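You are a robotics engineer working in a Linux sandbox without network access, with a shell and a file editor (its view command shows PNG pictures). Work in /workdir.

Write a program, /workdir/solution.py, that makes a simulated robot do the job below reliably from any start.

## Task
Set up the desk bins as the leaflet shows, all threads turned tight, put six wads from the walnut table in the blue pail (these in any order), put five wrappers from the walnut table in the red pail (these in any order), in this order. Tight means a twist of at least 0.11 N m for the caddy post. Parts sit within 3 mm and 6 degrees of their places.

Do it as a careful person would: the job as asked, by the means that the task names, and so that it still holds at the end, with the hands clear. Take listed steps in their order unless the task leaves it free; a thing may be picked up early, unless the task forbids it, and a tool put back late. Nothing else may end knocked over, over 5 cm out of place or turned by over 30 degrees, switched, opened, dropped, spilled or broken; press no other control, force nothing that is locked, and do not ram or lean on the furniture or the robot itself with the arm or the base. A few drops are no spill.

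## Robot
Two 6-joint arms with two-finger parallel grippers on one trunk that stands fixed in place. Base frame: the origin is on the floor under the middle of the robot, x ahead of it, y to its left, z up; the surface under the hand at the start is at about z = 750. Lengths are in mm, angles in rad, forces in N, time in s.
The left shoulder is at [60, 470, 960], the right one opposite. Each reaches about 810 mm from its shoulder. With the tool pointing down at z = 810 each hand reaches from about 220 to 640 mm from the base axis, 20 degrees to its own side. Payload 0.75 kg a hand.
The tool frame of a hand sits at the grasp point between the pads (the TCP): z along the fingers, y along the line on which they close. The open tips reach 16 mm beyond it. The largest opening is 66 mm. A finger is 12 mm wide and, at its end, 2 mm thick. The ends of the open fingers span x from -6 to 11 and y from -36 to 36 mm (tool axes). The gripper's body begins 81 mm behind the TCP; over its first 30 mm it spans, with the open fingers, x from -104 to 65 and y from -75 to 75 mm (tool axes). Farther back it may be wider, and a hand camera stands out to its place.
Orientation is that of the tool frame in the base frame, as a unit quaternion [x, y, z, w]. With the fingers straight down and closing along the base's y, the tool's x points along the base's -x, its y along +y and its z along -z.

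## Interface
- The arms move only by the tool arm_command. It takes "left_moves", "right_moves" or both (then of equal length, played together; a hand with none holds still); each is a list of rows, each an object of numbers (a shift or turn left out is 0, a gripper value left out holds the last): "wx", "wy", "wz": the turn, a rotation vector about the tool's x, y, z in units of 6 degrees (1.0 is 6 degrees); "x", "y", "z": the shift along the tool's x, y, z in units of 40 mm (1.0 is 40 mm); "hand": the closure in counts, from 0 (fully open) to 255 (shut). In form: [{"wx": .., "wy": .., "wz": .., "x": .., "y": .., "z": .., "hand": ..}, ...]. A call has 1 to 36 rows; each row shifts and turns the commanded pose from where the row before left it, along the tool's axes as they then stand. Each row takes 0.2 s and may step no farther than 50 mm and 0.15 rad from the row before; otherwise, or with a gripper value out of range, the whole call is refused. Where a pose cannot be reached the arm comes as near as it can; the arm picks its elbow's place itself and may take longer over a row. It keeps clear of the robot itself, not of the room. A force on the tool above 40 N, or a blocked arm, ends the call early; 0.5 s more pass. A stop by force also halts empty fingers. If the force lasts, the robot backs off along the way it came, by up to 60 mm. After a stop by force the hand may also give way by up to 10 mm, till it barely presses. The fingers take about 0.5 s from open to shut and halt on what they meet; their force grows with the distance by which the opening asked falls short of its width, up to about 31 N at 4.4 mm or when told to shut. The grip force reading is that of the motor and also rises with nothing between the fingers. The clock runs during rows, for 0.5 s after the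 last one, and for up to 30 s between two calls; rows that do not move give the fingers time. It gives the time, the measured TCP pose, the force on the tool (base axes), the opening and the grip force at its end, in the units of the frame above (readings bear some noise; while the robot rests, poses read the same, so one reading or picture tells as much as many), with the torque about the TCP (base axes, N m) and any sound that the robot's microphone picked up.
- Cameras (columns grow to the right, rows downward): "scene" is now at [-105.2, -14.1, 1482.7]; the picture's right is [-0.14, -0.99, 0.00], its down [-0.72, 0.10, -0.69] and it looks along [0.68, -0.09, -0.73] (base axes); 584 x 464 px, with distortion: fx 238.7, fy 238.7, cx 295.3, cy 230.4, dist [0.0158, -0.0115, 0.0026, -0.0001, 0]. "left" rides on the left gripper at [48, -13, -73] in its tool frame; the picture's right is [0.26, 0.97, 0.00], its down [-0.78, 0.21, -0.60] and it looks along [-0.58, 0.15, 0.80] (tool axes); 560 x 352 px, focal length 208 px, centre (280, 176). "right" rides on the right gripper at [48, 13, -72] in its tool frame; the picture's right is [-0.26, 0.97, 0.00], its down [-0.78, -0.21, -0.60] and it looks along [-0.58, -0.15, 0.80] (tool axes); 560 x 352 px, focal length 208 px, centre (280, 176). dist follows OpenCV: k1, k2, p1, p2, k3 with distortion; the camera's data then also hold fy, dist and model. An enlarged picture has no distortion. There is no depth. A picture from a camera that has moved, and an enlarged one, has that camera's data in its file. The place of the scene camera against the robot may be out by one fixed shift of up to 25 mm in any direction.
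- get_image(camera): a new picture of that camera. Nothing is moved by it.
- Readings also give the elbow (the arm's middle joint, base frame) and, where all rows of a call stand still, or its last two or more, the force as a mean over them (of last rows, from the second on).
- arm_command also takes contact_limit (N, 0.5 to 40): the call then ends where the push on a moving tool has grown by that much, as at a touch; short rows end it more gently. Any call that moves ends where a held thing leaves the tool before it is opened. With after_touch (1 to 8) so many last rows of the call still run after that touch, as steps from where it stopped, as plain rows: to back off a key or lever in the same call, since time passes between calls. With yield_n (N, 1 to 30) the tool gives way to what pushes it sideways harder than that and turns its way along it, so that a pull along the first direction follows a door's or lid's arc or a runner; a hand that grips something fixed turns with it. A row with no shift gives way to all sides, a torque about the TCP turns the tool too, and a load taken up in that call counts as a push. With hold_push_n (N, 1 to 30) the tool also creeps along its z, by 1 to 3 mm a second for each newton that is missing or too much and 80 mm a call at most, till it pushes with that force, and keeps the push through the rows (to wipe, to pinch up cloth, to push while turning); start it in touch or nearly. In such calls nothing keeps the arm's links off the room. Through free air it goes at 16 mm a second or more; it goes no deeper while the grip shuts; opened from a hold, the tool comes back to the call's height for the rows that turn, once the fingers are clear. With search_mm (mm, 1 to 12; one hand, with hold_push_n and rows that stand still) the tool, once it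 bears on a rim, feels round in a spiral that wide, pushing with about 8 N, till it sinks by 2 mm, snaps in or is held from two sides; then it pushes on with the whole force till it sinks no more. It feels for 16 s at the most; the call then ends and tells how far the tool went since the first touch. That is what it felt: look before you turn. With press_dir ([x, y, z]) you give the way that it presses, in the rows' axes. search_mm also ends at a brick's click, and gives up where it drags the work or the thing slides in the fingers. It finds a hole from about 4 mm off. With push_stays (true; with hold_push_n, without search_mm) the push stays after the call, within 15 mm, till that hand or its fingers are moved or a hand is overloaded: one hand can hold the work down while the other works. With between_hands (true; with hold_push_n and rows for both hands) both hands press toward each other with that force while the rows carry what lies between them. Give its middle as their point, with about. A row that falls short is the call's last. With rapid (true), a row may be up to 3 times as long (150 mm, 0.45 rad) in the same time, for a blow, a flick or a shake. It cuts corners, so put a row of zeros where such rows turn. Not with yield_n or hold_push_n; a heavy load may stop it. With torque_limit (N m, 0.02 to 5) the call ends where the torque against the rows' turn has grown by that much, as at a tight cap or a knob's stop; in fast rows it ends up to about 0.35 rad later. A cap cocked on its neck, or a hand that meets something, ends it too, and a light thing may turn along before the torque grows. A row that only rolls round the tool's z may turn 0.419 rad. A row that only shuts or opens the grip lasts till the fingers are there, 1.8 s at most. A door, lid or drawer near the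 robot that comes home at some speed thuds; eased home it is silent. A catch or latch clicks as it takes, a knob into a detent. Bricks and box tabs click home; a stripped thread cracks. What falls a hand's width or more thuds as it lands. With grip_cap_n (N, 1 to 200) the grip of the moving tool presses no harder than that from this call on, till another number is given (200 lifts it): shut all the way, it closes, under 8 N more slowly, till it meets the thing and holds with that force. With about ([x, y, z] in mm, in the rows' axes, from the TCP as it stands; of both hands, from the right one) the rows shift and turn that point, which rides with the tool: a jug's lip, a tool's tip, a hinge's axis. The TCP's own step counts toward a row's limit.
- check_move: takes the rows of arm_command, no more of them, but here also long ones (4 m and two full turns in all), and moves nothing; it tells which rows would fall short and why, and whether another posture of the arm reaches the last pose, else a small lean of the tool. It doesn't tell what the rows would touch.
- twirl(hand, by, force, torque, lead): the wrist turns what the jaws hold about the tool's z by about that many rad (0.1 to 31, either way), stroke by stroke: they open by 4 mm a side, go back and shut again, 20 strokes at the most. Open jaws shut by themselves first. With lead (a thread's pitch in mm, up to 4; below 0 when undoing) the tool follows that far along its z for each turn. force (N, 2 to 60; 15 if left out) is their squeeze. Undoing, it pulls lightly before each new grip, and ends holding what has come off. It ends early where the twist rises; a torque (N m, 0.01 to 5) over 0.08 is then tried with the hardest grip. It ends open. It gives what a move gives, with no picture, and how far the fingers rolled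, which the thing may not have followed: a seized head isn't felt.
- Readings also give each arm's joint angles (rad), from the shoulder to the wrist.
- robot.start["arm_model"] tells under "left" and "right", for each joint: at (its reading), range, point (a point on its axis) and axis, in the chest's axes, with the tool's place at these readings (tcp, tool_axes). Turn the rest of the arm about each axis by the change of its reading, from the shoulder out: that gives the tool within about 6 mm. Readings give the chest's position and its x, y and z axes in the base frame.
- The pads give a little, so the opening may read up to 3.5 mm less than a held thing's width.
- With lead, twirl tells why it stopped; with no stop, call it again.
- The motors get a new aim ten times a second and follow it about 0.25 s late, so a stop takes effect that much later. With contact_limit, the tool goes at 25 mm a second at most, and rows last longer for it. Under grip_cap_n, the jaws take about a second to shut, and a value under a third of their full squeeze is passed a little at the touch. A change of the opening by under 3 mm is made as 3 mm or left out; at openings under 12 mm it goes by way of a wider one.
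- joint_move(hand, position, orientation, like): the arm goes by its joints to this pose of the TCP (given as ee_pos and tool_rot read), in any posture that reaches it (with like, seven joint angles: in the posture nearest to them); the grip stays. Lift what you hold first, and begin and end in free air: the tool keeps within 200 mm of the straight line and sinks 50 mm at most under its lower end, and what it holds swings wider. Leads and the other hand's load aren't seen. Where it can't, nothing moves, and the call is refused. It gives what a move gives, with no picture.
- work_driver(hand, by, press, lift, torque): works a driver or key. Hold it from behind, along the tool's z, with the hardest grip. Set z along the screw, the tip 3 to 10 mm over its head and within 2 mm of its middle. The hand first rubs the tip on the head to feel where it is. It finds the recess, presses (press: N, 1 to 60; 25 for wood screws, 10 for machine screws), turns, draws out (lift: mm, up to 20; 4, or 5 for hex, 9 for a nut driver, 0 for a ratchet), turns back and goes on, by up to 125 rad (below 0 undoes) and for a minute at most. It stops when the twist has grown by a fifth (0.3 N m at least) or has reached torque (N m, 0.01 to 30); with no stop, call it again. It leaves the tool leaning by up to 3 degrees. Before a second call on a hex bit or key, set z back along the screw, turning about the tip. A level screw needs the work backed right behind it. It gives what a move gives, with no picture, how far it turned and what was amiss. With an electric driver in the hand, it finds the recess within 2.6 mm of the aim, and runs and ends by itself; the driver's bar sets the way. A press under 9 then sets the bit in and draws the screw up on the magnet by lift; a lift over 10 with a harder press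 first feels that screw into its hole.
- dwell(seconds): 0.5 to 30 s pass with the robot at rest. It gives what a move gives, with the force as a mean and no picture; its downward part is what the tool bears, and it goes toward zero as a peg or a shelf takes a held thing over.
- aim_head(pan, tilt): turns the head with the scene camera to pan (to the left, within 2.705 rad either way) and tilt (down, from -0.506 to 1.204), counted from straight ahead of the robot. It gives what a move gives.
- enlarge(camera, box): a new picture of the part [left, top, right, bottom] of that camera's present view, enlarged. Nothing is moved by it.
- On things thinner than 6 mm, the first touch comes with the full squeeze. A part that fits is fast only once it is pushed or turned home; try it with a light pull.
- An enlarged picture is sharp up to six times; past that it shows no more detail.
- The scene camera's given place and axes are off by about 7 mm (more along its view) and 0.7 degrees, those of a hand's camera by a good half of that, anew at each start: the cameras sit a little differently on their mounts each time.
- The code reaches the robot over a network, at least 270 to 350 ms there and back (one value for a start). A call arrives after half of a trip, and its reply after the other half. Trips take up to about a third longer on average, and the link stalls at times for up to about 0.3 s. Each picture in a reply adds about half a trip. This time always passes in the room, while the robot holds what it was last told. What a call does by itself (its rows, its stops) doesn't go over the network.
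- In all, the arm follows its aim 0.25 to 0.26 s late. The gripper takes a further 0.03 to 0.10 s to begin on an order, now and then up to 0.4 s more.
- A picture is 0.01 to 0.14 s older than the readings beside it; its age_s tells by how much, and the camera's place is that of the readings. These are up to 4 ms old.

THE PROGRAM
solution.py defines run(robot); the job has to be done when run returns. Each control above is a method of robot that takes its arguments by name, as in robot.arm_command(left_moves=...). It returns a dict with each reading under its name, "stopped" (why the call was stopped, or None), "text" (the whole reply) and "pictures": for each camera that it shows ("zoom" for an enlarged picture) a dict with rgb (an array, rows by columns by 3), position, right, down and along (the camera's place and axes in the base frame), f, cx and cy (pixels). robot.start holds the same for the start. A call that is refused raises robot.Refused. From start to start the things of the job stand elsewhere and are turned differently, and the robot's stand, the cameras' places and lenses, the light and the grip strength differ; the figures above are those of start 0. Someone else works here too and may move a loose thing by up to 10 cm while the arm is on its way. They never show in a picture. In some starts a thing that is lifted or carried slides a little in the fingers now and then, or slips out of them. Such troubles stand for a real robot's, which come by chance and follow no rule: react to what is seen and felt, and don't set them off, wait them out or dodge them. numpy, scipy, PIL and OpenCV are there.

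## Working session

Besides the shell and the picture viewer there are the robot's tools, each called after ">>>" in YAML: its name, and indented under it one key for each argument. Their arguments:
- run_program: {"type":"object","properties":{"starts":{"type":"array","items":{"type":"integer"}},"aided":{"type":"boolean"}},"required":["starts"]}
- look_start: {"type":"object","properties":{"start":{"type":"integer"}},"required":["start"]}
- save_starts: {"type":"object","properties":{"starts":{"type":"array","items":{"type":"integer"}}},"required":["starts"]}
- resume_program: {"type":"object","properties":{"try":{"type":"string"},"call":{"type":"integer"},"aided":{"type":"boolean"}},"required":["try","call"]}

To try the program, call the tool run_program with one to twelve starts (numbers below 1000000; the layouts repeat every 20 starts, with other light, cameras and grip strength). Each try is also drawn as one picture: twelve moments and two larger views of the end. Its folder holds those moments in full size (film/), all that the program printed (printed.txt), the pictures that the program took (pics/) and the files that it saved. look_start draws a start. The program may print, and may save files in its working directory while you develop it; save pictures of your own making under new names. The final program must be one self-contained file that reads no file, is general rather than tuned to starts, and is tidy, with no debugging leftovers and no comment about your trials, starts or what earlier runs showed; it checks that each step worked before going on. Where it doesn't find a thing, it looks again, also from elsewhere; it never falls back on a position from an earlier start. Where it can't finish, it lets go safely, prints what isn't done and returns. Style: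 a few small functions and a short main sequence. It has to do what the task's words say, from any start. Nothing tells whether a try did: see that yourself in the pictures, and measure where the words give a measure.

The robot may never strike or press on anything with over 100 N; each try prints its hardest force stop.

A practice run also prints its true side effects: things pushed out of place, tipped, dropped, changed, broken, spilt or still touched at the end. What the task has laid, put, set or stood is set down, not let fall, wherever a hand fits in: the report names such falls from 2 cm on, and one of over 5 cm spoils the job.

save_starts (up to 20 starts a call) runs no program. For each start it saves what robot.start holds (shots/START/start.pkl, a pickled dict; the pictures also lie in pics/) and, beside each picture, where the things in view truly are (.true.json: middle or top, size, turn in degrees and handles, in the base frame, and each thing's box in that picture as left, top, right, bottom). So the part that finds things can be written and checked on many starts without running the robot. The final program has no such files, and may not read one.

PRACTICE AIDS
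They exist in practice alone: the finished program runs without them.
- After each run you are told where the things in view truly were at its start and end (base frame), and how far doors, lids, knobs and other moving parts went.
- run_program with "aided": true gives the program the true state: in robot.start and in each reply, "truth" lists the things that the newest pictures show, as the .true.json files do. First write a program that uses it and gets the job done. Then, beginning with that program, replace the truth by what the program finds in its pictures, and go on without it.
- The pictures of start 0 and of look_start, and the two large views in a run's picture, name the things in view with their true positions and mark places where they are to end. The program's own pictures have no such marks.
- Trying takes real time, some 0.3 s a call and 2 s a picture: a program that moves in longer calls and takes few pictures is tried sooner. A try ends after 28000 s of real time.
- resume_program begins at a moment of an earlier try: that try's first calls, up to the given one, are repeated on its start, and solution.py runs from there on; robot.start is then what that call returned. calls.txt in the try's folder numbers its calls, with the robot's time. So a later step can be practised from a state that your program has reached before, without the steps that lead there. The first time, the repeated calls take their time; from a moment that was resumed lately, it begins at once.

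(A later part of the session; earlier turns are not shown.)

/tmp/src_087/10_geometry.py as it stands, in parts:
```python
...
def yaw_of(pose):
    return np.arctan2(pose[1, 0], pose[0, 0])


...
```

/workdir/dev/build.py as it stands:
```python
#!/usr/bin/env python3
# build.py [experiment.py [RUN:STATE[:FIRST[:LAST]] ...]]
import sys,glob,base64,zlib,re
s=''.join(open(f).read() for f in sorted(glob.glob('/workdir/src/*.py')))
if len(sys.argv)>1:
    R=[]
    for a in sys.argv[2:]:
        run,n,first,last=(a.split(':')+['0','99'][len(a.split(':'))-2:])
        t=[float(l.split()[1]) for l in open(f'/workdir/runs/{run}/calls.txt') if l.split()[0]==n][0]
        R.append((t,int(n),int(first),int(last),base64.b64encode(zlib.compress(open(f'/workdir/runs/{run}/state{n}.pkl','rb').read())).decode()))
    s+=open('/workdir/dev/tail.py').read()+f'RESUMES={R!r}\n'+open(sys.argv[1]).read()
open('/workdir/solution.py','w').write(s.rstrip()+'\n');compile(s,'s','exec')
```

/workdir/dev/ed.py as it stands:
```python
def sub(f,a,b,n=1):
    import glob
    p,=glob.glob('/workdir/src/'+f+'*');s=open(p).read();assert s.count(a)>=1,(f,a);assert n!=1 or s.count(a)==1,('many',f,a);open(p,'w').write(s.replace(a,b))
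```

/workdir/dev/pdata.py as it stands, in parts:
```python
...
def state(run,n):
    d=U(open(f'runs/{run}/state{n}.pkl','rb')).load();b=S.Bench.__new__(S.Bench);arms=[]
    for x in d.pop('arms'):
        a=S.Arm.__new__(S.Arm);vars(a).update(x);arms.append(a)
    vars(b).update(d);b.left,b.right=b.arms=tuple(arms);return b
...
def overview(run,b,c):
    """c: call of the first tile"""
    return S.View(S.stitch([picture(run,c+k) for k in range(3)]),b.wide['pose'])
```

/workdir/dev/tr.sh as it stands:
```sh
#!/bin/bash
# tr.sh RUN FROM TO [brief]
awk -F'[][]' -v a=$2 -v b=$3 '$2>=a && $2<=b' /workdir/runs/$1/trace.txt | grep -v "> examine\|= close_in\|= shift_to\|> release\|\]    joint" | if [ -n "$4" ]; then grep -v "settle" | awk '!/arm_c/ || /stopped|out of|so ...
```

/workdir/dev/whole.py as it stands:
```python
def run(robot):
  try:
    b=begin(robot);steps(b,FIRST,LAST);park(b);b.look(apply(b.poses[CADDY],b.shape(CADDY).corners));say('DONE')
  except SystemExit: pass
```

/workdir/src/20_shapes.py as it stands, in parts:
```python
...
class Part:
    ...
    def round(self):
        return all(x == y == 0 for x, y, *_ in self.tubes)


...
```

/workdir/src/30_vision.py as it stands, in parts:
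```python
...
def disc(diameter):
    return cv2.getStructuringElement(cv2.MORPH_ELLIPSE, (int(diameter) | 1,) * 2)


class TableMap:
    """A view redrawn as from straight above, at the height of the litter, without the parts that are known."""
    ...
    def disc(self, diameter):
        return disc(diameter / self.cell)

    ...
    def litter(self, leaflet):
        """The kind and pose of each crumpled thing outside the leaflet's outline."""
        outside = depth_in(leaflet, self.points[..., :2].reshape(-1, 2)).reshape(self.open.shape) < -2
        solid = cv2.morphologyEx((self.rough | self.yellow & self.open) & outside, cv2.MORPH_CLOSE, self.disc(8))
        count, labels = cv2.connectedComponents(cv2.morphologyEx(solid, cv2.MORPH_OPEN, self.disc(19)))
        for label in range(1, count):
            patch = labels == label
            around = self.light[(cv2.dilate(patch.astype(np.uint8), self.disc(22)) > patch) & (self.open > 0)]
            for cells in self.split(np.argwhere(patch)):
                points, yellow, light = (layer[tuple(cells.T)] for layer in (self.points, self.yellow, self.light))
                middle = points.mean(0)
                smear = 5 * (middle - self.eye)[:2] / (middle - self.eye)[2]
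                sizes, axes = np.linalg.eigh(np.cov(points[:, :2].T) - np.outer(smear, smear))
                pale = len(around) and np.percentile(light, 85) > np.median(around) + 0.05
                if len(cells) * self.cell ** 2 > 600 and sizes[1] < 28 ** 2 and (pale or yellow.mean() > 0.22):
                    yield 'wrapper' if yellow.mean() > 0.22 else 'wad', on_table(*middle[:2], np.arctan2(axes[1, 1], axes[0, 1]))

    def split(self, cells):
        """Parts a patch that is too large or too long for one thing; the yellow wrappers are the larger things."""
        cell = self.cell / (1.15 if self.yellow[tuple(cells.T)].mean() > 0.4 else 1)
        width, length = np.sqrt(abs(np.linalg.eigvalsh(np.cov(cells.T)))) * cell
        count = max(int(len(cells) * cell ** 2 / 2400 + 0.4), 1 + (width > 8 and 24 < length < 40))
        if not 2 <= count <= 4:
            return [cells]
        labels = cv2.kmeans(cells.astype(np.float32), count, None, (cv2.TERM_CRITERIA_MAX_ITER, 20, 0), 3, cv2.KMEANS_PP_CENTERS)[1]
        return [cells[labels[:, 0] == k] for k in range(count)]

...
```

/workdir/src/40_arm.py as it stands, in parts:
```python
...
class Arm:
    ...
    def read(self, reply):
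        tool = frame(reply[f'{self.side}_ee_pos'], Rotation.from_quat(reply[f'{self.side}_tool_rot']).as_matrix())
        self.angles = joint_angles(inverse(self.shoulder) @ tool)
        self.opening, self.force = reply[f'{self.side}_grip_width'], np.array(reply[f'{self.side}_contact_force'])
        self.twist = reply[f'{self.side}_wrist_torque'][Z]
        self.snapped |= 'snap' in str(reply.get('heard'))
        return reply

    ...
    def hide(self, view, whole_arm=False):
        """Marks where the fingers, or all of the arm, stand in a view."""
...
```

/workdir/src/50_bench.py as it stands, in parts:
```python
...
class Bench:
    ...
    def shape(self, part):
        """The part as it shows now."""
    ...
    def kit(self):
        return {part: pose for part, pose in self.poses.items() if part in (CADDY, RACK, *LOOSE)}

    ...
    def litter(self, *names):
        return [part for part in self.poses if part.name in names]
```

```bash
cd /workdir && cat > /tmp/e3.py <<'E'
exec(open('dev/ed.py').read())
sub('30','''            for cells in self.split(np.argwhere(patch)):
''','''            for cells in (cells for region in self.by_colour(patch) for cells in self.split(np.argwhere(region))):
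''')
sub('30','''    def split(self, cells):
''','''    def by_colour(self, patch):
        """Parts wads from the wrappers that they touch; the silver end of a wrapper is much narrower than a wad."""
        yellow = cv2.morphologyEx(cv2.morphologyEx(self.yellow, cv2.MORPH_OPEN, self.disc(3)), cv2.MORPH_CLOSE, self.disc(10))
        white = cv2.morphologyEx(patch & (1 - yellow), cv2.MORPH_OPEN, self.disc(32))
        rest = cv2.morphologyEx(patch & (1 - white), cv2.MORPH_OPEN, self.disc(15))
        if not white.any() or (rest & yellow).sum() * self.cell ** 2 < 800:
            return [patch]
        return [labels == k for count, labels in map(cv2.connectedComponents, (white, rest)) for k in range(1, count)]

    def split(self, cells):
''')
E
python3 /tmp/e3.py && python3 dev/build.py dev/whole.py && cat > /tmp/t6.py <<'E'
exec(open('dev/pdata.py').read())
import time
data=pickle.load(open('/tmp/lit.pkl','rb'))
new=S.TableMap.by_colour
def both(tm,leaf):
    S.TableMap.by_colour=lambda s,p:[p];a=[(n,p[:2,3].round().tolist(),round(S.yaw_of(p)/S.DEG)%180) for n,p in tm.litter(leaf)]
    S.TableMap.by_colour=new;t=time.time();b=[(n,p[:2,3].round().tolist(),round(S.yaw_of(p)/S.DEG)%180) for n,p in tm.litter(leaf)]
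    return a,b,time.time()-t
for run,c,name,ok,tm,leaf in data:
    a,b,t=both(tm,leaf)
    if a!=b: print(run,c,name,ok,'mid',tm.points[150,150,:2].round(),'\n   ',[x for x in a if x not in b],'->',[x for x in b if x not in a],round(t,2))
print('overviews');N=0
for f in sorted(glob.glob('runs/09[357]_*/trace.txt')):
    run=f.split('/')[1];T=open(f).read()
    cp=[int(x) for x in re.findall(r'checkpoint .* (\d+)\n',T)]
    L=[l.split() for l in open(f'runs/{run}/calls.txt')];en={int(l[0]) for l in L if 'enlarge' in ' '.join(l)}
    fits=[int(x) for x in re.findall(r'\[(\d+)\]\s+fit caddy',T)]
    starts=[c-3 for c in fits if all(c-k in en for k in range(4)) and c-4 not in en and c>cp[3]]
    for c in starts[::2]:
        b=state(run,min([x for x in cp if x>=c] or [cp[-1]]))
        try: v=overview(run,b,c)
        except Exception as e: continue
        if v.rgb.shape[1]<900: continue
        for arm in b.arms: arm.angles=arm.home;arm.hide(v,True)
        tm=S.TableMap(v,S.TABLE_X,S.TABLE_Y,b.kit(),whole_table=True);N+=1
        a,bb,t=both(tm,b.leaflet)
        if a!=bb: print(run,c,[x for x in a if x not in bb],'->',[x for x in bb if x not in a],round(t,2))
print(N)
E
time python3 /tmp/t6.py
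```

```text
097_start197 703 wad True mid [258. 284.] 
    [('wad', [261.0, 289.0], 35), ('wrapper', [282.0, 333.0], 80)] -> [('wad', [262.0, 289.0], 42), ('wrapper', [283.0, 336.0], 79)] 0.08
097_start212 764 wad False mid [279. 327.] 
    [('wrapper', [296.0, 340.0], 59)] -> [('wad', [286.0, 317.0], 40), ('wrapper', [305.0, 360.0], 7)] 0.06
097_start212 808 wad False mid [356. 323.] 
    [('wad', [342.0, 345.0], 122), ('wrapper', [297.0, 337.0], 82)] -> [('wad', [293.0, 318.0], 93), ('wad', [349.0, 334.0], 105), ('wrapper', [312.0, 359.0], 22)] 0.06
097_start212 879 wad False mid [285. 308.] 
    [('wrapper', [301.0, 341.0], 51)] -> [('wad', [285.0, 317.0], 51), ('wrapper', [311.0, 357.0], 179)] 0.06
097_start212 897 wad False mid [285. 307.] 
    [('wrapper', [301.0, 341.0], 50)] -> [('wad', [286.0, 317.0], 50), ('wrapper', [311.0, 357.0], 179)] 0.06
097_start212 915 wad False mid [284. 299.] 
    [('wrapper', [310.0, 354.0], 173), ('wad', [284.0, 316.0], 80)] -> [('wad', [285.0, 317.0], 65), ('wrapper', [310.0, 354.0], 172)] 0.08
097_start212 934 wad True mid [281. 302.] 
    [('wrapper', [316.0, 355.0], 160), ('wad', [285.0, 321.0], 87)] -> [('wad', [286.0, 318.0], 52), ('wrapper', [313.0, 354.0], 168)] 0.06
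097_start212 949 wad False mid [357. 330.] 
    [('wrapper', [328.0, 349.0], 152)] -> [('wad', [349.0, 334.0], 108), ('wrapper', [312.0, 359.0], 26)] 0.05
097_start212 967 wad False mid [361. 324.] 
    [('wrapper', [329.0, 349.0], 149)] -> [('wad', [349.0, 334.0], 107), ('wrapper', [313.0, 360.0], 26)] 0.05
097_start212 985 wad True mid [344. 335.] 
    [('wad', [349.0, 334.0], 118)] -> [('wad', [349.0, 334.0], 120)] 0.06
overviews
093_start183 336 [('wad', [306.0, 335.0], 21), ('wrapper', [346.0, 388.0], 1)] -> [('wad', [306.0, 334.0], 17), ('wrapper', [346.0, 387.0], 4)] 0.38
093_start183 564 [('wrapper', [346.0, 388.0], 0), ('wad', [306.0, 335.0], 21)] -> [('wad', [306.0, 334.0], 16), ('wrapper', [346.0, 387.0], 3)] 0.33
093_start183 619 [('wad', [306.0, 334.0], 18), ('wrapper', [346.0, 388.0], 0)] -> [('wad', [306.0, 334.0], 14), ('wrapper', [345.0, 387.0], 3)] 0.35
093_start183 674 [('wrapper', [346.0, 388.0], 0), ('wad', [306.0, 335.0], 16)] -> [('wad', [305.0, 334.0], 12), ('wrapper', [345.0, 387.0], 2)] 0.39
093_start185 292 [('wad', [341.0, 469.0], 47)] -> [('wad', [341.0, 469.0], 48)] 0.17
093_start185 362 [] -> [] 0.3
093_start185 531 [] -> [] 0.31
093_start185 582 [] -> [] 0.36
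093_start185 636 [] -> [] 0.22
093_start187 372 [('wad', [309.0, -295.0], 136), ('wrapper', [340.0, -355.0], 111)] -> [('wad', [309.0, -294.0], 159), ('wrapper', [339.0, -354.0], 113)] 0.18
093_start187 411 [('wad', [309.0, -295.0], 138), ('wrapper', [340.0, -355.0], 112)] -> [('wad', [309.0, -294.0], 153), ('wrapper', [339.0, -354.0], 113)] 0.19
093_start187 447 [('wad', [309.0, -295.0], 133), ('wrapper', [340.0, -355.0], 111)] -> [('wad', [309.0, -294.0], 151), ('wrapper', [339.0, -354.0], 112)] 0.19
093_start187 499 [('wrapper', [340.0, -355.0], 112), ('wad', [309.0, -295.0], 131)] -> [('wad', [309.0, -294.0], 153), ('wrapper', [340.0, -354.0], 113)] 0.32
093_start187 547 [('wrapper', [340.0, -355.0], 112), ('wad', [309.0, -295.0], 132)] -> [('wad', [309.0, -294.0], 151), ('wrapper', [339.0, -354.0], 114)] 0.19
093_start187 601 [('wad', [309.0, -295.0], 131), ('wrapper', [340.0, -355.0], 112)] -> [('wad', [309.0, -294.0], 149), ('wrapper', [340.0, -354.0], 113)] 0.19
093_start187 685 [('wad', [309.0, -295.0], 130), ('wrapper', [340.0, -355.0], 112), ('wad', [411.0, -551.0], 9), ('wad', [377.0, -497.0], 63), ('wad', [432.0, -499.0], 157)] -> [('wad', [309.0, -294.0], 151), ('wrapper', [339.0, -354.0], 114), ('wad', [384.0, -489.0], 36), ('wad', [438.0, -521.0], 73), ('wad', [390.0, -549.0], 121)] 0.32
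093_start188 217 [] -> [] 0.4
095_start193 537 [('wad', [676.0, -317.0], 61)] -> [('wad', [676.0, -317.0], 60)] 0.24
095_start193 591 [('wad', [572.0, 472.0], 176)] -> [('wad', [572.0, 472.0], 175)] 0.28
095_start196 928 [('wrapper', [493.0, 367.0], 76)] -> [('wrapper', [493.0, 366.0], 76)] 0.09
097_start195 117 [] -> [] 0.2
097_start195 245 [] -> [] 0.21
097_start197 540 [] -> [] 0.24
097_start197 599 [] -> [] 0.27
097_start197 697 [('wad', [258.0, 286.0], 36), ('wrapper', [281.0, 339.0], 91)] -> [('wad', [258.0, 286.0], 38), ('wrapper', [281.0, 341.0], 94)] 0.16
097_start207 374 [('wad', [307.0, -298.0], 75), ('wrapper', [336.0, -358.0], 165)] -> [('wad', [307.0, -298.0], 46), ('wrapper', [336.0, -357.0], 164)] 0.17
097_start207 410 [('wad', [307.0, -299.0], 108), ('wrapper', [336.0, -358.0], 166)] -> [('wad', [307.0, -298.0], 31), ('wrapper', [336.0, -357.0], 164)] 0.17
097_start207 447 [('wad', [307.0, -299.0], 120), ('wrapper', [336.0, -358.0], 165)] -> [('wad', [307.0, -298.0], 32), ('wrapper', [336.0, -357.0], 163)] 0.22
097_start207 525 [('wad', [307.0, -299.0], 10), ('wrapper', [336.0, -357.0], 165)] -> [('wad', [306.0, -298.0], 25), ('wrapper', [336.0, -357.0], 163)] 0.19
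097_start207 575 [('wrapper', [336.0, -357.0], 165), ('wad', [307.0, -299.0], 116)] -> [('wad', [307.0, -298.0], 18), ('wrapper', [336.0, -357.0], 164)] 0.16
097_start207 628 [('wad', [307.0, -299.0], 147), ('wrapper', [336.0, -357.0], 166)] -> [('wad', [306.0, -298.0], 9), ('wrapper', [336.0, -357.0], 164)] 0.16
097_start207 683 [('wad', [306.0, -299.0], 153), ('wrapper', [336.0, -357.0], 165)] -> [('wad', [306.0, -298.0], 2), ('wrapper', [336.0, -357.0], 164)] 0.15
097_start208 168 [('wad', [617.0, 126.0], 60)] -> [('wad', [617.0, 125.0], 59)] 0.22
097_start208 240 [('wad', [322.0, 338.0], 48)] -> [('wad', [322.0, 338.0], 49)] 0.18
097_start208 357 [('wad', [322.0, 338.0], 48)] -> [('wad', [321.0, 337.0], 51)] 0.25
097_start208 493 [('wrapper', [340.0, 406.0], 121), ('wad', [322.0, 338.0], 47)] -> [('wad', [321.0, 337.0], 50), ('wrapper', [340.0, 406.0], 120)] 0.23
097_start208 593 [('wrapper', [340.0, 406.0], 121), ('wad', [322.0, 338.0], 48)] -> [('wad', [321.0, 337.0], 51), ('wrapper', [340.0, 406.0], 120)] 0.24
097_start212 767 [('wrapper', [308.0, 361.0], 179), ('wad', [282.0, 319.0], 68)] -> [('wad', [284.0, 315.0], 39), ('wrapper', [305.0, 359.0], 10)] 0.21
097_start212 811 [('wad', [347.0, 334.0], 55), ('wad', [283.0, 319.0], 51), ('wrapper', [305.0, 362.0], 12)] -> [('wad', [284.0, 316.0], 37), ('wad', [347.0, 333.0], 43), ('wrapper', [303.0, 360.0], 16)] 0.19
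097_start212 882 [('wad', [283.0, 319.0], 51), ('wrapper', [305.0, 362.0], 11), ('wad', [347.0, 334.0], 57)] -> [('wad', [284.0, 316.0], 37), ('wad', [348.0, 333.0], 54), ('wrapper', [303.0, 360.0], 16)] 0.16
097_start212 918 [('wad', [283.0, 319.0], 50), ('wrapper', [305.0, 362.0], 11), ('wad', [347.0, 334.0], 56)] -> [('wad', [284.0, 316.0], 38), ('wad', [348.0, 333.0], 51), ('wrapper', [303.0, 360.0], 16)] 0.12
097_start212 970 [('wrapper', [301.0, 359.0], 26), ('wad', [346.0, 334.0], 110)] -> [('wad', [348.0, 333.0], 51), ('wrapper', [302.0, 359.0], 21)] 0.12
318
real	3m22.650s
user	4m15.001s
sys	0m14.449s
```

```bash
cd /workdir; W=390 python3 dev/pic.py 095_start196:776,781,790,795 095_start193:735,738 095_start202:740,743 4; W=150 dev/tr.sh 095_start196 774 782 | cut -c1-140
```

```text
[775] fit caddy <[338.8 -1.6 750. ] y-91.1 t0.0> d [ 0.3 0.1 0. 0. -0. 0. ] share 0.65
[775] > look_down_on <[520. 0. 750.] y0.0 t0.0>
[776] arm_c l n=16 p=[478.8 13.9 966. ] F=[-5.5 5.9 -2.2] w=65.9 T=0.02 t=1295.2
[777] > close_in right wad . <[ 0. 0. 19.9] y-165.0 t40.0>
[778] arm_c l n=16 p=[ 279.1 521.1 1081.7] F=[3.3 0.3 1.5] w=65.9 T=-0.01 t=1299.9
[780] arm_c r n=18 p=[483. -30.4 824.4] F=[2.5 0.5 1.2] w=65.7 T=0.08 t=1305.3
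[781] ! examine the wad is no longer where it was
[781] ! close_in the wad is no longer where it was
[781] ! seek the wad is no longer where it was
[781] ## trouble bin_strays wad blue pail : the wad is no longer where it was
[781] checkpoint trouble 781
[781] > recover
[782] arm_c r n=18 p=[ 283.2 -519.7 1081.3] F=[ 3.1 -1. 1.9] w=65.7 T=0.03 t=1310.3Traceback (most recent call last):
  File "/workdir/dev/pic.py", line 15, in <module>
    L=[(255*(cv2.imread(P[calls.index(int(c))])/255.)**.75).astype(np.uint8)]
                          ~~~~~~~~~~~^^^^^^^^
ValueError: 776 is not in list
```

View /tmp/m.png

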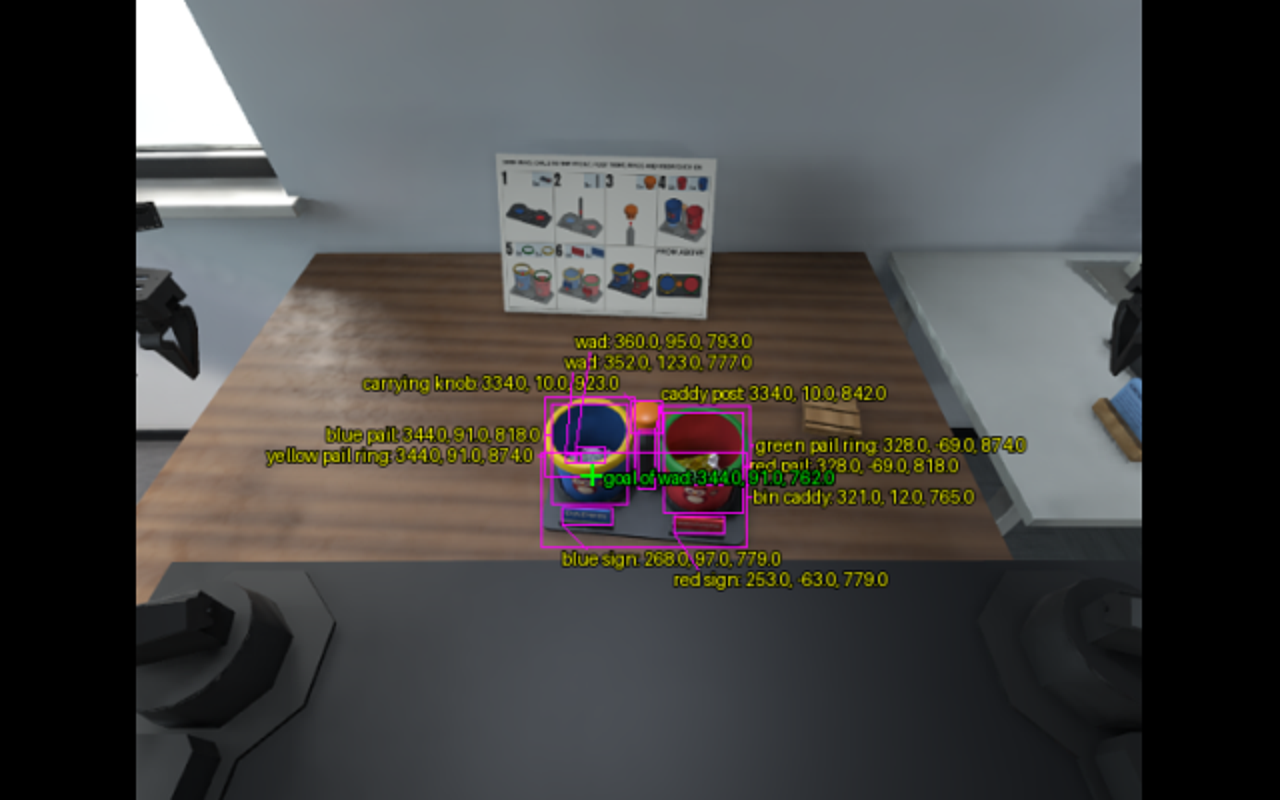

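>>> run_program:
  starts: [205,214,215,216,217,218,219,220,221,222,223,224]

```text
start 205: the program ran to its end; ended at 1600 s after 915 calls; force stops 0; side effects: none; picture: runs/099_start205/film.png
truly, at the start (base frame, mm): bin caddy middle [514.0, 153.0, 765.0], turned -85.0 degrees; blue pail middle [628.0, 412.0, 810.0], turned -114.0 degrees; blue sign middle [377.0, -298.0, 779.0], turned -112.0 degrees; red pail middle [602.0, -98.0, 810.0], turned -178.0 degrees; red sign middle [345.0, -285.0, 779.0], turned -112.0 degrees; caddy post middle [410.0, -311.0, 834.0], turned 68.0 degrees; carrying knob middle [511.0, 457.0, 767.0], turned -2.0 degrees; yellow pail ring middle [669.0, 640.0, 758.0], turned 74.0 degrees; green pail ring middle [730.0, -356.0, 758.0], turned 54.0 degrees; wad middle [424.0, 503.0, 761.0], turned 179.0 degrees; wad middle [683.0, 131.0, 763.0], turned -179.0 degrees; wad middle [301.0, -116.0, 763.0], turned -57.0 degrees; wad middle [409.0, -102.0, 762.0], turned -87.0 degrees; wad middle [374.0, 84.0, 763.0], turned -53.0 degrees; wad middle [280.0, 174.0, 762.0], turned 161.0 degrees; wrapper middle [727.0, -219.0, 760.0], turned 16.0 degrees
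truly, at the end (base frame, mm): bin caddy middle [338.0, -6.0, 765.0], turned -92.0 degrees; blue pail middle [356.0, 73.0, 818.0], turned -89.0 degrees; blue sign middle [281.0, 76.0, 779.0], turned -92.0 degrees; red pail middle [349.0, -88.0, 818.0], turned -92.0 degrees; red sign middle [274.0, -83.0, 779.0], turned -93.0 degrees; caddy post middle [352.0, -7.0, 842.0], turned -130.0 degrees; carrying knob middle [352.0, -7.0, 923.0], turned -94.0 degrees; yellow pail ring middle [356.0, 73.0, 874.0], turned -50.0 degrees; green pail ring middle [349.0, -88.0, 874.0], turned 51.0 degrees; wad middle [367.0, 90.0, 774.0], turned 177.0 degrees; blue pail top [356.0, 73.0, 762.0], turned -89.0 degrees; wad middle [356.0, 40.0, 775.0], turned -2.0 degrees; wad middle [388.0, 59.0, 779.0], turned 78.0 degrees; wad middle [339.0, 73.0, 781.0], turned -148.0 degrees; wad middle [366.0, 61.0, 794.0], turned -121.0 degrees; wad middle [351.0, 108.0, 793.0], turned -162.0 degrees
[340] trouble mount red pail . : the fingers met something on their way to the red pail
[915] DONE

start 214: the program ran to its end; ended at 1694 s after 984 calls; force stops 0; side effects: none; picture: runs/099_start214/film.png
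truly, at the start (base frame, mm): bin caddy middle [573.0, 38.0, 765.0], turned -92.0 degrees; blue pail middle [645.0, 327.0, 810.0], turned 91.0 degrees; blue sign middle [438.0, -366.0, 779.0], turned -84.0 degrees; red pail middle [560.0, -215.0, 810.0], turned -4.0 degrees; red sign middle [403.0, -370.0, 779.0], turned -84.0 degrees; caddy post middle [473.0, -362.0, 834.0], turned 96.0 degrees; carrying knob middle [351.0, 572.0, 767.0], turned 28.0 degrees; yellow pail ring middle [600.0, 507.0, 758.0], turned 136.0 degrees; green pail ring middle [776.0, -394.0, 758.0], turned -101.0 degrees; wad middle [300.0, 153.0, 763.0], turned -23.0 degrees; wad middle [591.0, -398.0, 763.0], turned 127.0 degrees; wad middle [424.0, -92.0, 763.0], turned -6.0 degrees; wad middle [416.0, -221.0, 762.0], turned 161.0 degrees; wad middle [418.0, 202.0, 762.0], turned 58.0 degrees; wad middle [403.0, 474.0, 761.0], turned -167.0 degrees; wrapper middle [353.0, 360.0, 760.0], turned -68.0 degrees
truly, at the end (base frame, mm): bin caddy middle [352.0, 7.0, 765.0], turned -91.0 degrees; blue pail middle [365.0, 86.0, 818.0], turned -91.0 degrees; blue sign middle [293.0, 88.0, 779.0], turned -91.0 degrees; red pail middle [365.0, -73.0, 818.0], turned -91.0 degrees; red sign middle [290.0, -72.0, 779.0], turned -90.0 degrees; caddy post middle [366.0, 7.0, 842.0], turned 0.0 degrees; carrying knob middle [366.0, 7.0, 923.0], turned -3.0 degrees; yellow pail ring middle [365.0, 86.0, 874.0], turned 46.0 degrees; green pail ring middle [365.0, -73.0, 874.0], turned -8.0 degrees; wad middle [365.0, 86.0, 775.0], turned -143.0 degrees; blue pail top [365.0, 86.0, 762.0], turned -91.0 degrees; wad middle [333.0, 85.0, 779.0], turned -93.0 degrees; wad middle [395.0, 103.0, 778.0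], turned 114.0 degrees; wad middle [366.0, 50.0, 778.0], turned 180.0 degrees; wad middle [358.0, 113.0, 783.0], turned -86.0 degrees; wad middle [388.0, 70.0, 791.0], turned -173.0 degrees
[95] trouble fetch_caddy 1 : the wrapper has slipped out of the fingers
[984] DONE

start 215: the program ran to its end; ended at 1677 s after 927 calls; force stops 0; side effects: none; picture: runs/099_start215/film.png
truly, at the start (base frame, mm): bin caddy middle [541.0, 157.0, 765.0], turned -91.0 degrees; blue pail middle [634.0, 401.0, 810.0], turned 177.0 degrees; blue sign middle [433.0, -292.0, 779.0], turned -95.0 degrees; red pail middle [647.0, -118.0, 810.0], turned -102.0 degrees; red sign middle [399.0, -288.0, 779.0], turned -95.0 degrees; caddy post middle [468.0, -295.0, 834.0], turned 85.0 degrees; carrying knob middle [421.0, 554.0, 767.0], turned -155.0 degrees; yellow pail ring middle [680.0, 618.0, 758.0], turned 145.0 degrees; green pail ring middle [614.0, -314.0, 758.0], turned -69.0 degrees; wad middle [349.0, 364.0, 763.0], turned 144.0 degrees; wad middle [485.0, 469.0, 761.0], turned 6.0 degrees; wad middle [405.0, 88.0, 763.0], turned -40.0 degrees; wad middle [280.0, -22.0, 762.0], turned 23.0 degrees; wad middle [423.0, 252.0, 763.0], turned 94.0 degrees; wad middle [672.0, 170.0, 762.0], turned -73.0 degrees; wrapper middle [512.0, -44.0, 760.0], turned 173.0 degrees
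truly, at the end (base frame, mm): bin caddy middle [355.0, 2.0, 765.0], turned -91.0 degrees; blue pail middle [373.0, 82.0, 818.0], turned -90.0 degrees; blue sign middle [296.0, 84.0, 779.0], turned -92.0 degrees; red pail middle [366.0, -80.0, 818.0], turned -94.0 degrees; red sign middle [292.0, -76.0, 779.0], turned -92.0 degrees; caddy post middle [369.0, 2.0, 842.0], turned -143.0 degrees; carrying knob middle [369.0, 2.0, 923.0], turned 83.0 degrees; yellow pail ring middle [373.0, 82.0, 874.0], turned 53.0 degrees; green pail ring middle [366.0, -80.0, 874.0], turned -11.0 degrees; wad middle [350.0, 105.0, 787.0], turned 36.0 degrees; blue pail top [373.0, 82.0, 762.0], turned -90.0 degrees; wad middle [404.0, 68.0, 778.0], turned -116.0 degrees; wad middle [361.0, 79.0, 775.0], turned -34.0 degrees; wad middle [383.0, 107.0, 775.0], turned 107.0 degrees; wad middle [388.0, 83.0, 795.0], turned -119.0 degrees; wad middle [354.0, 53.0, 791.0], turned -37.0 degrees
[927] DONE

start 216: the program ran to its end; ended at 1487 s after 875 calls; force stops 0; side effects: none; picture: runs/099_start216/film.png
truly, at the start (base frame, mm): bin caddy middle [578.0, -4.0, 765.0], turned -92.0 degrees; blue pail middle [613.0, 228.0, 810.0], turned -84.0 degrees; blue sign middle [339.0, -352.0, 779.0], turned -92.0 degrees; red pail middle [612.0, -289.0, 810.0], turned -5.0 degrees; red sign middle [304.0, -350.0, 779.0], turned -92.0 degrees; caddy post middle [374.0, -353.0, 834.0], turned 88.0 degrees; carrying knob middle [460.0, 440.0, 767.0], turned 117.0 degrees; yellow pail ring middle [780.0, 424.0, 758.0], turned -106.0 degrees; green pail ring middle [595.0, -478.0, 758.0], turned -75.0 degrees; wad middle [332.0, 331.0, 761.0], turned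 63.0 degrees; wad middle [346.0, -442.0, 763.0], turned 155.0 degrees; wad middle [396.0, 112.0, 763.0], turned -31.0 degrees; wad middle [338.0, -54.0, 762.0], turned -136.0 degrees; wad middle [318.0, 239.0, 762.0], turned -4.0 degrees; wad middle [330.0, 25.0, 763.0], turned -64.0 degrees; wrapper middle [360.0, -214.0, 759.0], turned 109.0 degrees
truly, at the end (base frame, mm): bin caddy middle [341.0, 1.0, 765.0], turned -90.0 degrees; blue pail middle [354.0, 82.0, 818.0], turned -89.0 degrees; blue sign middle [280.0, 81.0, 779.0], turned -90.0 degrees; red pail middle [353.0, -80.0, 818.0], turned -89.0 degrees; red sign middle [280.0, -78.0, 779.0], turned -90.0 degrees; caddy post middle [355.0, 1.0, 842.0], turned 137.0 degrees; carrying knob middle [355.0, 1.0, 923.0], turned 26.0 degrees; yellow pail ring middle [354.0, 82.0, 874.0], turned -104.0 degrees; green pail ring middle [353.0, -80.0, 874.0], turned 13.0 degrees; wad middle [354.0, 90.0, 775.0], turned 32.0 degrees; blue pail top [354.0, 82.0, 762.0], turned -89.0 degrees; wad middle [389.0, 74.0, 779.0], turned -109.0 degrees; wad middle [322.0, 71.0, 779.0], turned -84.0 degrees; wad middle [365.0, 86.0, 795.0], turned 82.0 degrees; wad middle [356.0, 54.0, 776.0], turned -19.0 degrees; wrapper middle [374.0, -93.0, 780.0], turned -116.0 degrees
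[821] trouble bin_piece wrapper red pail : the fingers missed the wrapper
[875] DONE

start 217: the program ran to its end; ended at 1385 s after 775 calls; force stops 0; side effects: none; picture: runs/099_start217/film.png
truly, at the start (base frame, mm): bin caddy middle [499.0, 137.0, 765.0], turned -75.0 degrees; blue pail middle [595.0, 381.0, 810.0], turned -86.0 degrees; blue sign middle [477.0, -308.0, 779.0], turned -101.0 degrees; red pail middle [595.0, -105.0, 810.0], turned -90.0 degrees; red sign middle [442.0, -302.0, 779.0], turned -101.0 degrees; caddy post middle [511.0, -315.0, 834.0], turned 79.0 degrees; carrying knob middle [439.0, 533.0, 767.0], turned 95.0 degrees; yellow pail ring middle [553.0, 656.0, 758.0], turned 162.0 degrees; green pail ring middle [620.0, -258.0, 758.0], turned -91.0 degrees; wad middle [478.0, -402.0, 763.0], turned -172.0 degrees; wad middle [422.0, -160.0, 762.0], turned 4.0 degrees; wad middle [376.0, -280.0, 763.0], turned 178.0 degrees; wad middle [558.0, 518.0, 762.0], turned 61.0 degrees; wad middle [360.0, 429.0, 763.0], turned -124.0 degrees; wrapper middle [442.0, 411.0, 760.0], turned -102.0 degrees; wrapper middle [299.0, 102.0, 760.0], turned -12.0 degrees
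truly, at the end (base frame, mm): bin caddy middle [345.0, -1.0, 765.0], turned -90.0 degrees; blue pail middle [358.0, 80.0, 818.0], turned -86.0 degrees; blue sign middle [284.0, 78.0, 779.0], turned -90.0 degrees; red pail middle [359.0, -79.0, 818.0], turned -89.0 degrees; red sign middle [285.0, -80.0, 779.0], turned -90.0 degrees; caddy post middle [359.0, -1.0, 842.0], turned -150.0 degrees; carrying knob middle [359.0, -1.0, 923.0], turned 95.0 degrees; yellow pail ring middle [358.0, 80.0, 874.0], turned 43.0 degrees; green pail ring middle [359.0, -79.0, 874.0], turned -61.0 degrees; wad middle [366.0, 85.0, 797.0], turned 153.0 degrees; blue pail top [358.0, 80.0, 762.0], turned -86.0 degrees; wad middle [356.0, 80.0, 775.0], turned -124.0 degrees; wad middle [387.0, 98.0, 777.0], turned -57.0 degrees; wad middle [373.0, 113.0, 808.0], turned -29.0 degrees; wrapper middle [393.0, -74.0, 782.0], turned 104.0 degrees; red pail top [359.0, -79.0, 762.0], turned -89.0 degrees
[775] DONE

start 218: the program ran to its end; ended at 1657 s after 904 calls; force stops 0; side effects: none; picture: runs/099_start218/film.png
truly, at the start (base frame, mm): bin caddy middle [560.0, -64.0, 765.0], turned -92.0 degrees; blue pail middle [631.0, 233.0, 810.0], turned 83.0 degrees; blue sign middle [445.0, -480.0, 779.0], turned -77.0 degrees; red pail middle [595.0, -305.0, 810.0], turned -90.0 degrees; red sign middle [411.0, -488.0, 779.0], turned -77.0 degrees; caddy post middle [479.0, -472.0, 834.0], turned 103.0 degrees; carrying knob middle [519.0, 252.0, 767.0], turned -67.0 degrees; yellow pail ring middle [620.0, 456.0, 758.0], turned 49.0 degrees; green pail ring middle [597.0, -489.0, 758.0], turned -82.0 degrees; wad middle [426.0, 99.0, 763.0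], turned -164.0 degrees; wad middle [433.0, -66.0, 763.0], turned 93.0 degrees; wad middle [362.0, 340.0, 762.0], turned 39.0 degrees; wad middle [283.0, -421.0, 762.0], turned -67.0 degrees; wad middle [298.0, 70.0, 761.0], turned 0.0 degrees; wad middle [481.0, -327.0, 763.0], turned 105.0 degrees; wrapper middle [512.0, 158.0, 760.0], turned 11.0 degrees
truly, at the end (base frame, mm): bin caddy middle [343.0, 5.0, 765.0], turned -88.0 degrees; blue pail middle [357.0, 86.0, 818.0], turned -88.0 degrees; blue sign middle [280.0, 82.0, 779.0], turned -88.0 degrees; red pail middle [357.0, -75.0, 818.0], turned -87.0 degrees; red sign middle [284.0, -76.0, 779.0], turned -89.0 degrees; caddy post middle [357.0, 5.0, 842.0], turned 76.0 degrees; carrying knob middle [357.0, 5.0, 923.0], turned -125.0 degrees; yellow pail ring middle [357.0, 86.0, 874.0], turned -36.0 degrees; green pail ring middle [357.0, -75.0, 874.0], turned -21.0 degrees; wad middle [359.0, 92.0, 773.0], turned 49.0 degrees; blue pail top [357.0, 86.0, 762.0], turned -88.0 degrees; wad middle [356.0, 52.0, 777.0], turned 179.0 degrees; wad middle [392.0, 86.0, 779.0], turned 95.0 degrees; wad middle [366.0, 96.0, 796.0], turned 79.0 degrees; wad middle [366.0, 66.0, 808.0], turned -134.0 degrees; wrapper middle [349.0, -68.0, 771.0], turned -113.0 degrees
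[904] DONE

start 219: the program ran to its end; ended at 1547 s after 865 calls; force stops 0; side effects: none; picture: runs/099_start219/film.png
truly, at the start (base frame, mm): bin caddy middle [549.0, -165.0, 765.0], turned -93.0 degrees; blue pail middle [634.0, 78.0, 810.0], turned -163.0 degrees; blue sign middle [445.0, -542.0, 779.0], turned -100.0 degrees; red pail middle [667.0, -406.0, 810.0], turned -78.0 degrees; red sign middle [411.0, -536.0, 779.0], turned -100.0 degrees; caddy post middle [480.0, -548.0, 834.0], turned 80.0 degrees; carrying knob middle [311.0, 253.0, 767.0], turned 12.0 degrees; yellow pail ring middle [720.0, 292.0, 758.0], turned -65.0 degrees; green pail ring middle [664.0, -601.0, 758.0], turned -129.0 degrees; wad middle [353.0, -372.0, 762.0], turned 125.0 degrees; wad middle [346.0, -266.0, 763.0], turned -19.0 degrees; wad middle [337.0, -587.0, 763.0], turned -158.0 degrees; wad middle [490.0, 124.0, 762.0], turned -113.0 degrees; wad middle [415.0, -152.0, 763.0], turned -15.0 degrees; wrapper middle [348.0, -488.0, 760.0], turned 87.0 degrees; wrapper middle [371.0, 91.0, 760.0], turned 103.0 degrees
truly, at the end (base frame, mm): bin caddy middle [352.0, -9.0, 765.0], turned -91.0 degrees; blue pail middle [366.0, 72.0, 818.0], turned -90.0 degrees; blue sign middle [293.0, 72.0, 779.0], turned -91.0 degrees; red pail middle [366.0, -88.0, 818.0], turned -90.0 degrees; red sign middle [290.0, -86.0, 779.0], turned -91.0 degrees; caddy post middle [366.0, -9.0, 842.0], turned -107.0 degrees; carrying knob middle [366.0, -9.0, 923.0], turned 71.0 degrees; yellow pail ring middle [366.0, 72.0, 874.0], turned -69.0 degrees; green pail ring middle [366.0, -88.0, 874.0], turned -37.0 degrees; wad middle [379.0,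 44.0, 777.0], turned -155.0 degrees; blue pail top [366.0, 72.0, 762.0], turned -90.0 degrees; wad middle [352.0, 98.0, 774.0], turned -174.0 degrees; wad middle [390.0, 96.0, 781.0], turned 127.0 degrees; wad middle [366.0, 83.0, 800.0], turned 114.0 degrees; wad middle [382.0, 101.0, 812.0], turned -86.0 degrees; wrapper middle [375.0, -80.0, 771.0], turned -41.0 degrees
[865] DONE

start 220: the program ran to its end; ended at 1567 s after 903 calls; force stops 0; side effects: none; picture: runs/099_start220/film.png
truly, at the start (base frame, mm): bin caddy middle [580.0, -99.0, 765.0], turned -88.0 degrees; blue pail middle [664.0, 139.0, 810.0], turned 90.0 degrees; blue sign middle [516.0, -536.0, 779.0], turned -112.0 degrees; red pail middle [629.0, -343.0, 810.0], turned 171.0 degrees; red sign middle [484.0, -523.0, 779.0], turned -112.0 degrees; caddy post middle [549.0, -549.0, 834.0], turned 68.0 degrees; carrying knob middle [599.0, 267.0, 767.0], turned -85.0 degrees; yellow pail ring middle [749.0, 300.0, 758.0], turned -24.0 degrees; green pail ring middle [684.0, -509.0, 758.0], turned 98.0 degrees; wad middle [388.0, -365.0, 763.0], turned -69.0 degrees; wad middle [368.0, 16.0, 763.0], turned -30.0 degrees; wad middle [478.0, -347.0, 763.0], turned -31.0 degrees; wad middle [297.0, -339.0, 762.0], turned -31.0 degrees; wad middle [430.0, 150.0, 761.0], turned -76.0 degrees; wad middle [348.0, 145.0, 762.0], turned 12.0 degrees; wrapper middle [702.0, -218.0, 760.0], turned 90.0 degrees
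truly, at the end (base frame, mm): bin caddy middle [343.0, 5.0, 765.0], turned -92.0 degrees; blue pail middle [361.0, 84.0, 818.0], turned -91.0 degrees; blue sign middle [286.0, 89.0, 779.0], turned -93.0 degrees; red pail middle [352.0, -76.0, 818.0], turned -91.0 degrees; red sign middle [278.0, -71.0, 779.0], turned -93.0 degrees; caddy post middle [357.0, 5.0, 842.0], turned 21.0 degrees; carrying knob middle [357.0, 5.0, 923.0], turned -148.0 degrees; yellow pail ring middle [361.0, 84.0, 874.0], turned -23.0 degrees; green pail ring middle [352.0, -76.0, 874.0], turned -176.0 degrees; wad middle [360.0, 84.0, 774.0], turned 20.0 degrees; blue pail top [361.0, 84.0, 762.0], turned -91.0 degrees; wad middle [335.0, 105.0, 776.0], turned 52.0 degrees; wad middle [378.0, 114.0, 776.0], turned 148.0 degrees; wad middle [357.0, 92.0, 797.0], turned 73.0 degrees; wad middle [388.0, 68.0, 778.0], turned 49.0 degrees; wad middle [393.0, 95.0, 801.0], turned 92.0 degrees
[903] DONE

start 221: the program ran to its end; ended at 1726 s after 963 calls; force stops 0; side effects: none; picture: runs/099_start221/film.png
truly, at the start (base frame, mm): bin caddy middle [630.0, -91.0, 765.0], turned -87.0 degrees; blue pail middle [647.0, 147.0, 810.0], turned 8.0 degrees; blue sign middle [504.0, -569.0, 779.0], turned -84.0 degrees; red pail middle [660.0, -368.0, 810.0], turned 101.0 degrees; red sign middle [470.0, -573.0, 779.0], turned -84.0 degrees; caddy post middle [539.0, -565.0, 834.0], turned 96.0 degrees; carrying knob middle [424.0, 258.0, 767.0], turned 85.0 degrees; yellow pail ring middle [739.0, 331.0, 758.0], turned -157.0 degrees; green pail ring middle [767.0, -543.0, 758.0], turned 145.0 degrees; wad middle [474.0, -65.0, 763.0], turned -36.0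 degrees; wad middle [375.0, -2.0, 763.0], turned 25.0 degrees; wad middle [491.0, -144.0, 762.0], turned 149.0 degrees; wad middle [420.0, 357.0, 761.0], turned -63.0 degrees; wad middle [477.0, -444.0, 763.0], turned -166.0 degrees; wad middle [393.0, -548.0, 762.0], turned 8.0 degrees; wrapper middle [468.0, 175.0, 760.0], turned 178.0 degrees
truly, at the end (base frame, mm): bin caddy middle [334.0, -6.0, 765.0], turned -93.0 degrees; blue pail middle [351.0, 74.0, 818.0], turned -93.0 degrees; blue sign middle [277.0, 77.0, 779.0], turned -92.0 degrees; red pail middle [343.0, -88.0, 818.0], turned -95.0 degrees; red sign middle [270.0, -83.0, 779.0], turned -93.0 degrees; caddy post middle [348.0, -7.0, 842.0], turned 13.0 degrees; carrying knob middle [348.0, -7.0, 923.0], turned 52.0 degrees; yellow pail ring middle [351.0, 74.0, 874.0], turned -161.0 degrees; green pail ring middle [343.0, -88.0, 874.0], turned 167.0 degrees; wad middle [356.0, 41.0, 779.0], turned 25.0 degrees; blue pail top [351.0, 74.0, 762.0], turned -93.0 degrees; wad middle [319.0, 61.0, 780.0], turned -65.0 degrees; wad middle [385.0, 65.0, 782.0], turned -75.0 degrees; wad middle [357.0, 73.0, 798.0], turned -74.0 degrees; wrapper middle [347.0, -84.0, 772.0], turned 48.0 degrees; red pail top [343.0, -88.0, 762.0], turned -95.0 degrees
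[963] DONE

start 222: the program ran to its end; ended at 1714 s after 993 calls; force stops 1, the hardest at 40 N; side effects: none; picture: runs/099_start222/film.png
truly, at the start (base frame, mm): bin caddy middle [536.0, -160.0, 765.0], turned -90.0 degrees; blue pail middle [643.0, 78.0, 810.0], turned 6.0 degrees; blue sign middle [452.0, -562.0, 779.0], turned -86.0 degrees; red pail middle [632.0, -402.0, 810.0], turned -87.0 degrees; red sign middle [417.0, -565.0, 779.0], turned -86.0 degrees; caddy post middle [486.0, -560.0, 834.0], turned 94.0 degrees; carrying knob middle [436.0, 371.0, 767.0], turned 7.0 degrees; yellow pail ring middle [583.0, 230.0, 758.0], turned -84.0 degrees; green pail ring middle [702.0, -593.0, 758.0], turned -126.0 degrees; wad middle [516.0, 385.0, 761.0], turned 166.0 degrees; wad middle [309.0, -569.0, 762.0], turned 166.0 degrees; wad middle [694.0, -207.0, 763.0], turned 60.0 degrees; wad middle [309.0, 269.0, 762.0], turned 42.0 degrees; wad middle [429.0, 57.0, 763.0], turned 92.0 degrees; wad middle [506.0, -373.0, 763.0], turned -177.0 degrees; wrapper middle [321.0, -173.0, 760.0], turned 150.0 degrees
truly, at the end (base frame, mm): bin caddy middle [350.0, 0.0, 765.0], turned -94.0 degrees; blue pail middle [370.0, 80.0, 818.0], turned -91.0 degrees; blue sign middle [296.0, 85.0, 779.0], turned -94.0 degrees; red pail middle [357.0, -81.0, 818.0], turned -98.0 degrees; red sign middle [284.0, -74.0, 779.0], turned -94.0 degrees; caddy post middle [364.0, -1.0, 842.0], turned -165.0 degrees; carrying knob middle [364.0, -1.0, 923.0], turned -57.0 degrees; yellow pail ring middle [370.0, 80.0, 874.0], turned -107.0 degrees; green pail ring middle [357.0, -81.0, 874.0], turned -41.0 degrees; wad middle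 [385.0, 50.0, 777.0], turned 31.0 degrees; blue pail top [370.0, 80.0, 762.0], turned -91.0 degrees; wad middle [367.0, 82.0, 774.0], turned 40.0 degrees; wad middle [401.0, 94.0, 777.0], turned 113.0 degrees; wad middle [379.0, 87.0, 796.0], turned -80.0 degrees; wrapper middle [386.0, -66.0, 779.0], turned 128.0 degrees; red pail top [357.0, -81.0, 762.0], turned -98.0 degrees
[543] trouble mount yellow ring . : the yellow ring does not go into its place
[920] trouble bin_piece wrapper red pail : the wrapper has slipped out of the fingers
[993] DONE

start 223: the program ran to its end; ended at 1475 s after 866 calls; force stops 0; side effects: none; picture: runs/099_start223/film.png
truly, at the start (base frame, mm): bin caddy middle [616.0, 103.0, 765.0], turned -85.0 degrees; blue pail middle [640.0, 370.0, 810.0], turned -84.0 degrees; blue sign middle [485.0, -315.0, 779.0], turned -90.0 degrees; red pail middle [687.0, -163.0, 810.0], turned -101.0 degrees; red sign middle [450.0, -315.0, 779.0], turned -90.0 degrees; caddy post middle [520.0, -315.0, 834.0], turned 90.0 degrees; carrying knob middle [576.0, 491.0, 767.0], turned -90.0 degrees; yellow pail ring middle [767.0, 570.0, 758.0], turned -134.0 degrees; green pail ring middle [687.0, -332.0, 758.0], turned -107.0 degrees; wad middle [535.0, 302.0, 763.0], turned -100.0 degrees; wad middle [294.0, 55.0, 763.0], turned 72.0 degrees; wad middle [569.0, -139.0, 763.0], turned -7.0 degrees; wad middle [387.0, 314.0, 762.0], turned 172.0 degrees; wad middle [435.0, 398.0, 761.0], turned -159.0 degrees; wad middle [274.0, -313.0, 762.0], turned -61.0 degrees; wrapper middle [448.0, 513.0, 760.0], turned -126.0 degrees
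truly, at the end (base frame, mm): bin caddy middle [347.0, 6.0, 765.0], turned -92.0 degrees; blue pail middle [362.0, 86.0, 818.0], turned -89.0 degrees; blue sign middle [289.0, 88.0, 779.0], turned -92.0 degrees; red pail middle [358.0, -76.0, 818.0], turned -94.0 degrees; red sign middle [283.0, -71.0, 779.0], turned -92.0 degrees; caddy post middle [361.0, 6.0, 842.0], turned -172.0 degrees; carrying knob middle [361.0, 6.0, 923.0], turned -122.0 degrees; yellow pail ring middle [362.0, 86.0, 874.0], turned 132.0 degrees; green pail ring middle [358.0, -76.0, 874.0], turned -53.0 degrees; blue pail top [362.0, 86.0, 762.0], turned -89.0 degrees; wad middle [358.0, 51.0, 783.0], turned -105.0 degrees; wad middle [351.0, 114.0, 779.0], turned 177.0 degrees; wad middle [388.0, 111.0, 783.0], turned 98.0 degrees; wad middle [372.0, 88.0, 798.0], turned 152.0 degrees; wrapper middle [345.0, -60.0, 779.0], turned 44.0 degrees; wrapper middle [388.0, -75.0, 787.0], turned -87.0 degrees
[143] trouble fetch_caddy 1 : the wrapper has slipped out of the fingers
[866] DONE

start 224: the program ran to its end; ended at 1657 s after 988 calls; force stops 0; side effects: none; picture: runs/099_start224/film.png
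truly, at the start (base frame, mm): bin caddy middle [576.0, -62.0, 765.0], turned 78.0 degrees; blue pail middle [616.0, 179.0, 810.0], turned -95.0 degrees; blue sign middle [469.0, -429.0, 779.0], turned -90.0 degrees; red pail middle [603.0, -310.0, 810.0], turned -94.0 degrees; red sign middle [434.0, -429.0, 779.0], turned -90.0 degrees; caddy post middle [504.0, -429.0, 834.0], turned 90.0 degrees; carrying knob middle [520.0, 459.0, 767.0], turned 32.0 degrees; yellow pail ring middle [763.0, 373.0, 758.0], turned -18.0 degrees; green pail ring middle [718.0, -512.0, 758.0], turned 29.0 degrees; wad middle [495.0, 191.0, 762.0], turned -63.0 degrees; wad middle [411.0, -18.0, 761.0], turned 5.0 degrees; wad middle [346.0, -344.0, 762.0], turned -51.0 degrees; wad middle [265.0, -23.0, 763.0], turned -37.0 degrees; wad middle [388.0, 165.0, 763.0], turned -158.0 degrees; wad middle [466.0, -323.0, 763.0], turned 141.0 degrees; wrapper middle [393.0, -113.0, 760.0], turned 159.0 degrees
truly, at the end (base frame, mm): bin caddy middle [347.0, -6.0, 765.0], turned -94.0 degrees; blue pail middle [367.0, 75.0, 818.0], turned -94.0 degrees; blue sign middle [291.0, 79.0, 779.0], turned -94.0 degrees; red pail middle [354.0, -87.0, 818.0], turned -91.0 degrees; red sign middle [281.0, -81.0, 779.0], turned -94.0 degrees; caddy post middle [361.0, -6.0, 842.0], turned 40.0 degrees; carrying knob middle [361.0, -6.0, 923.0], turned 29.0 degrees; yellow pail ring middle [367.0, 75.0, 874.0], turned -84.0 degrees; green pail ring middle [354.0, -87.0, 874.0], turned 119.0 degrees; wad middle [357.0, 42.0, 779.0], turned 163.0 degrees; blue pail top [367.0, 75.0, 762.0], turned -94.0 degrees; wad middle [343.0, 97.0, 775.0], turned -127.0 degrees; wad middle [370.0, 69.0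, 773.0], turned -35.0 degrees; wad middle [356.0, 75.0, 794.0], turned -100.0 degrees; wad middle [397.0, 89.0, 780.0], turned 158.0 degrees; wad middle [372.0, 108.0, 792.0], turned 48.0 degrees
[859] trouble bin_piece wrapper red pail : the wrapper has slipped out of the fingers
[951] trouble bin_piece wrapper red pail : the wrapper has slipped out of the fingers
[988] DONE
```

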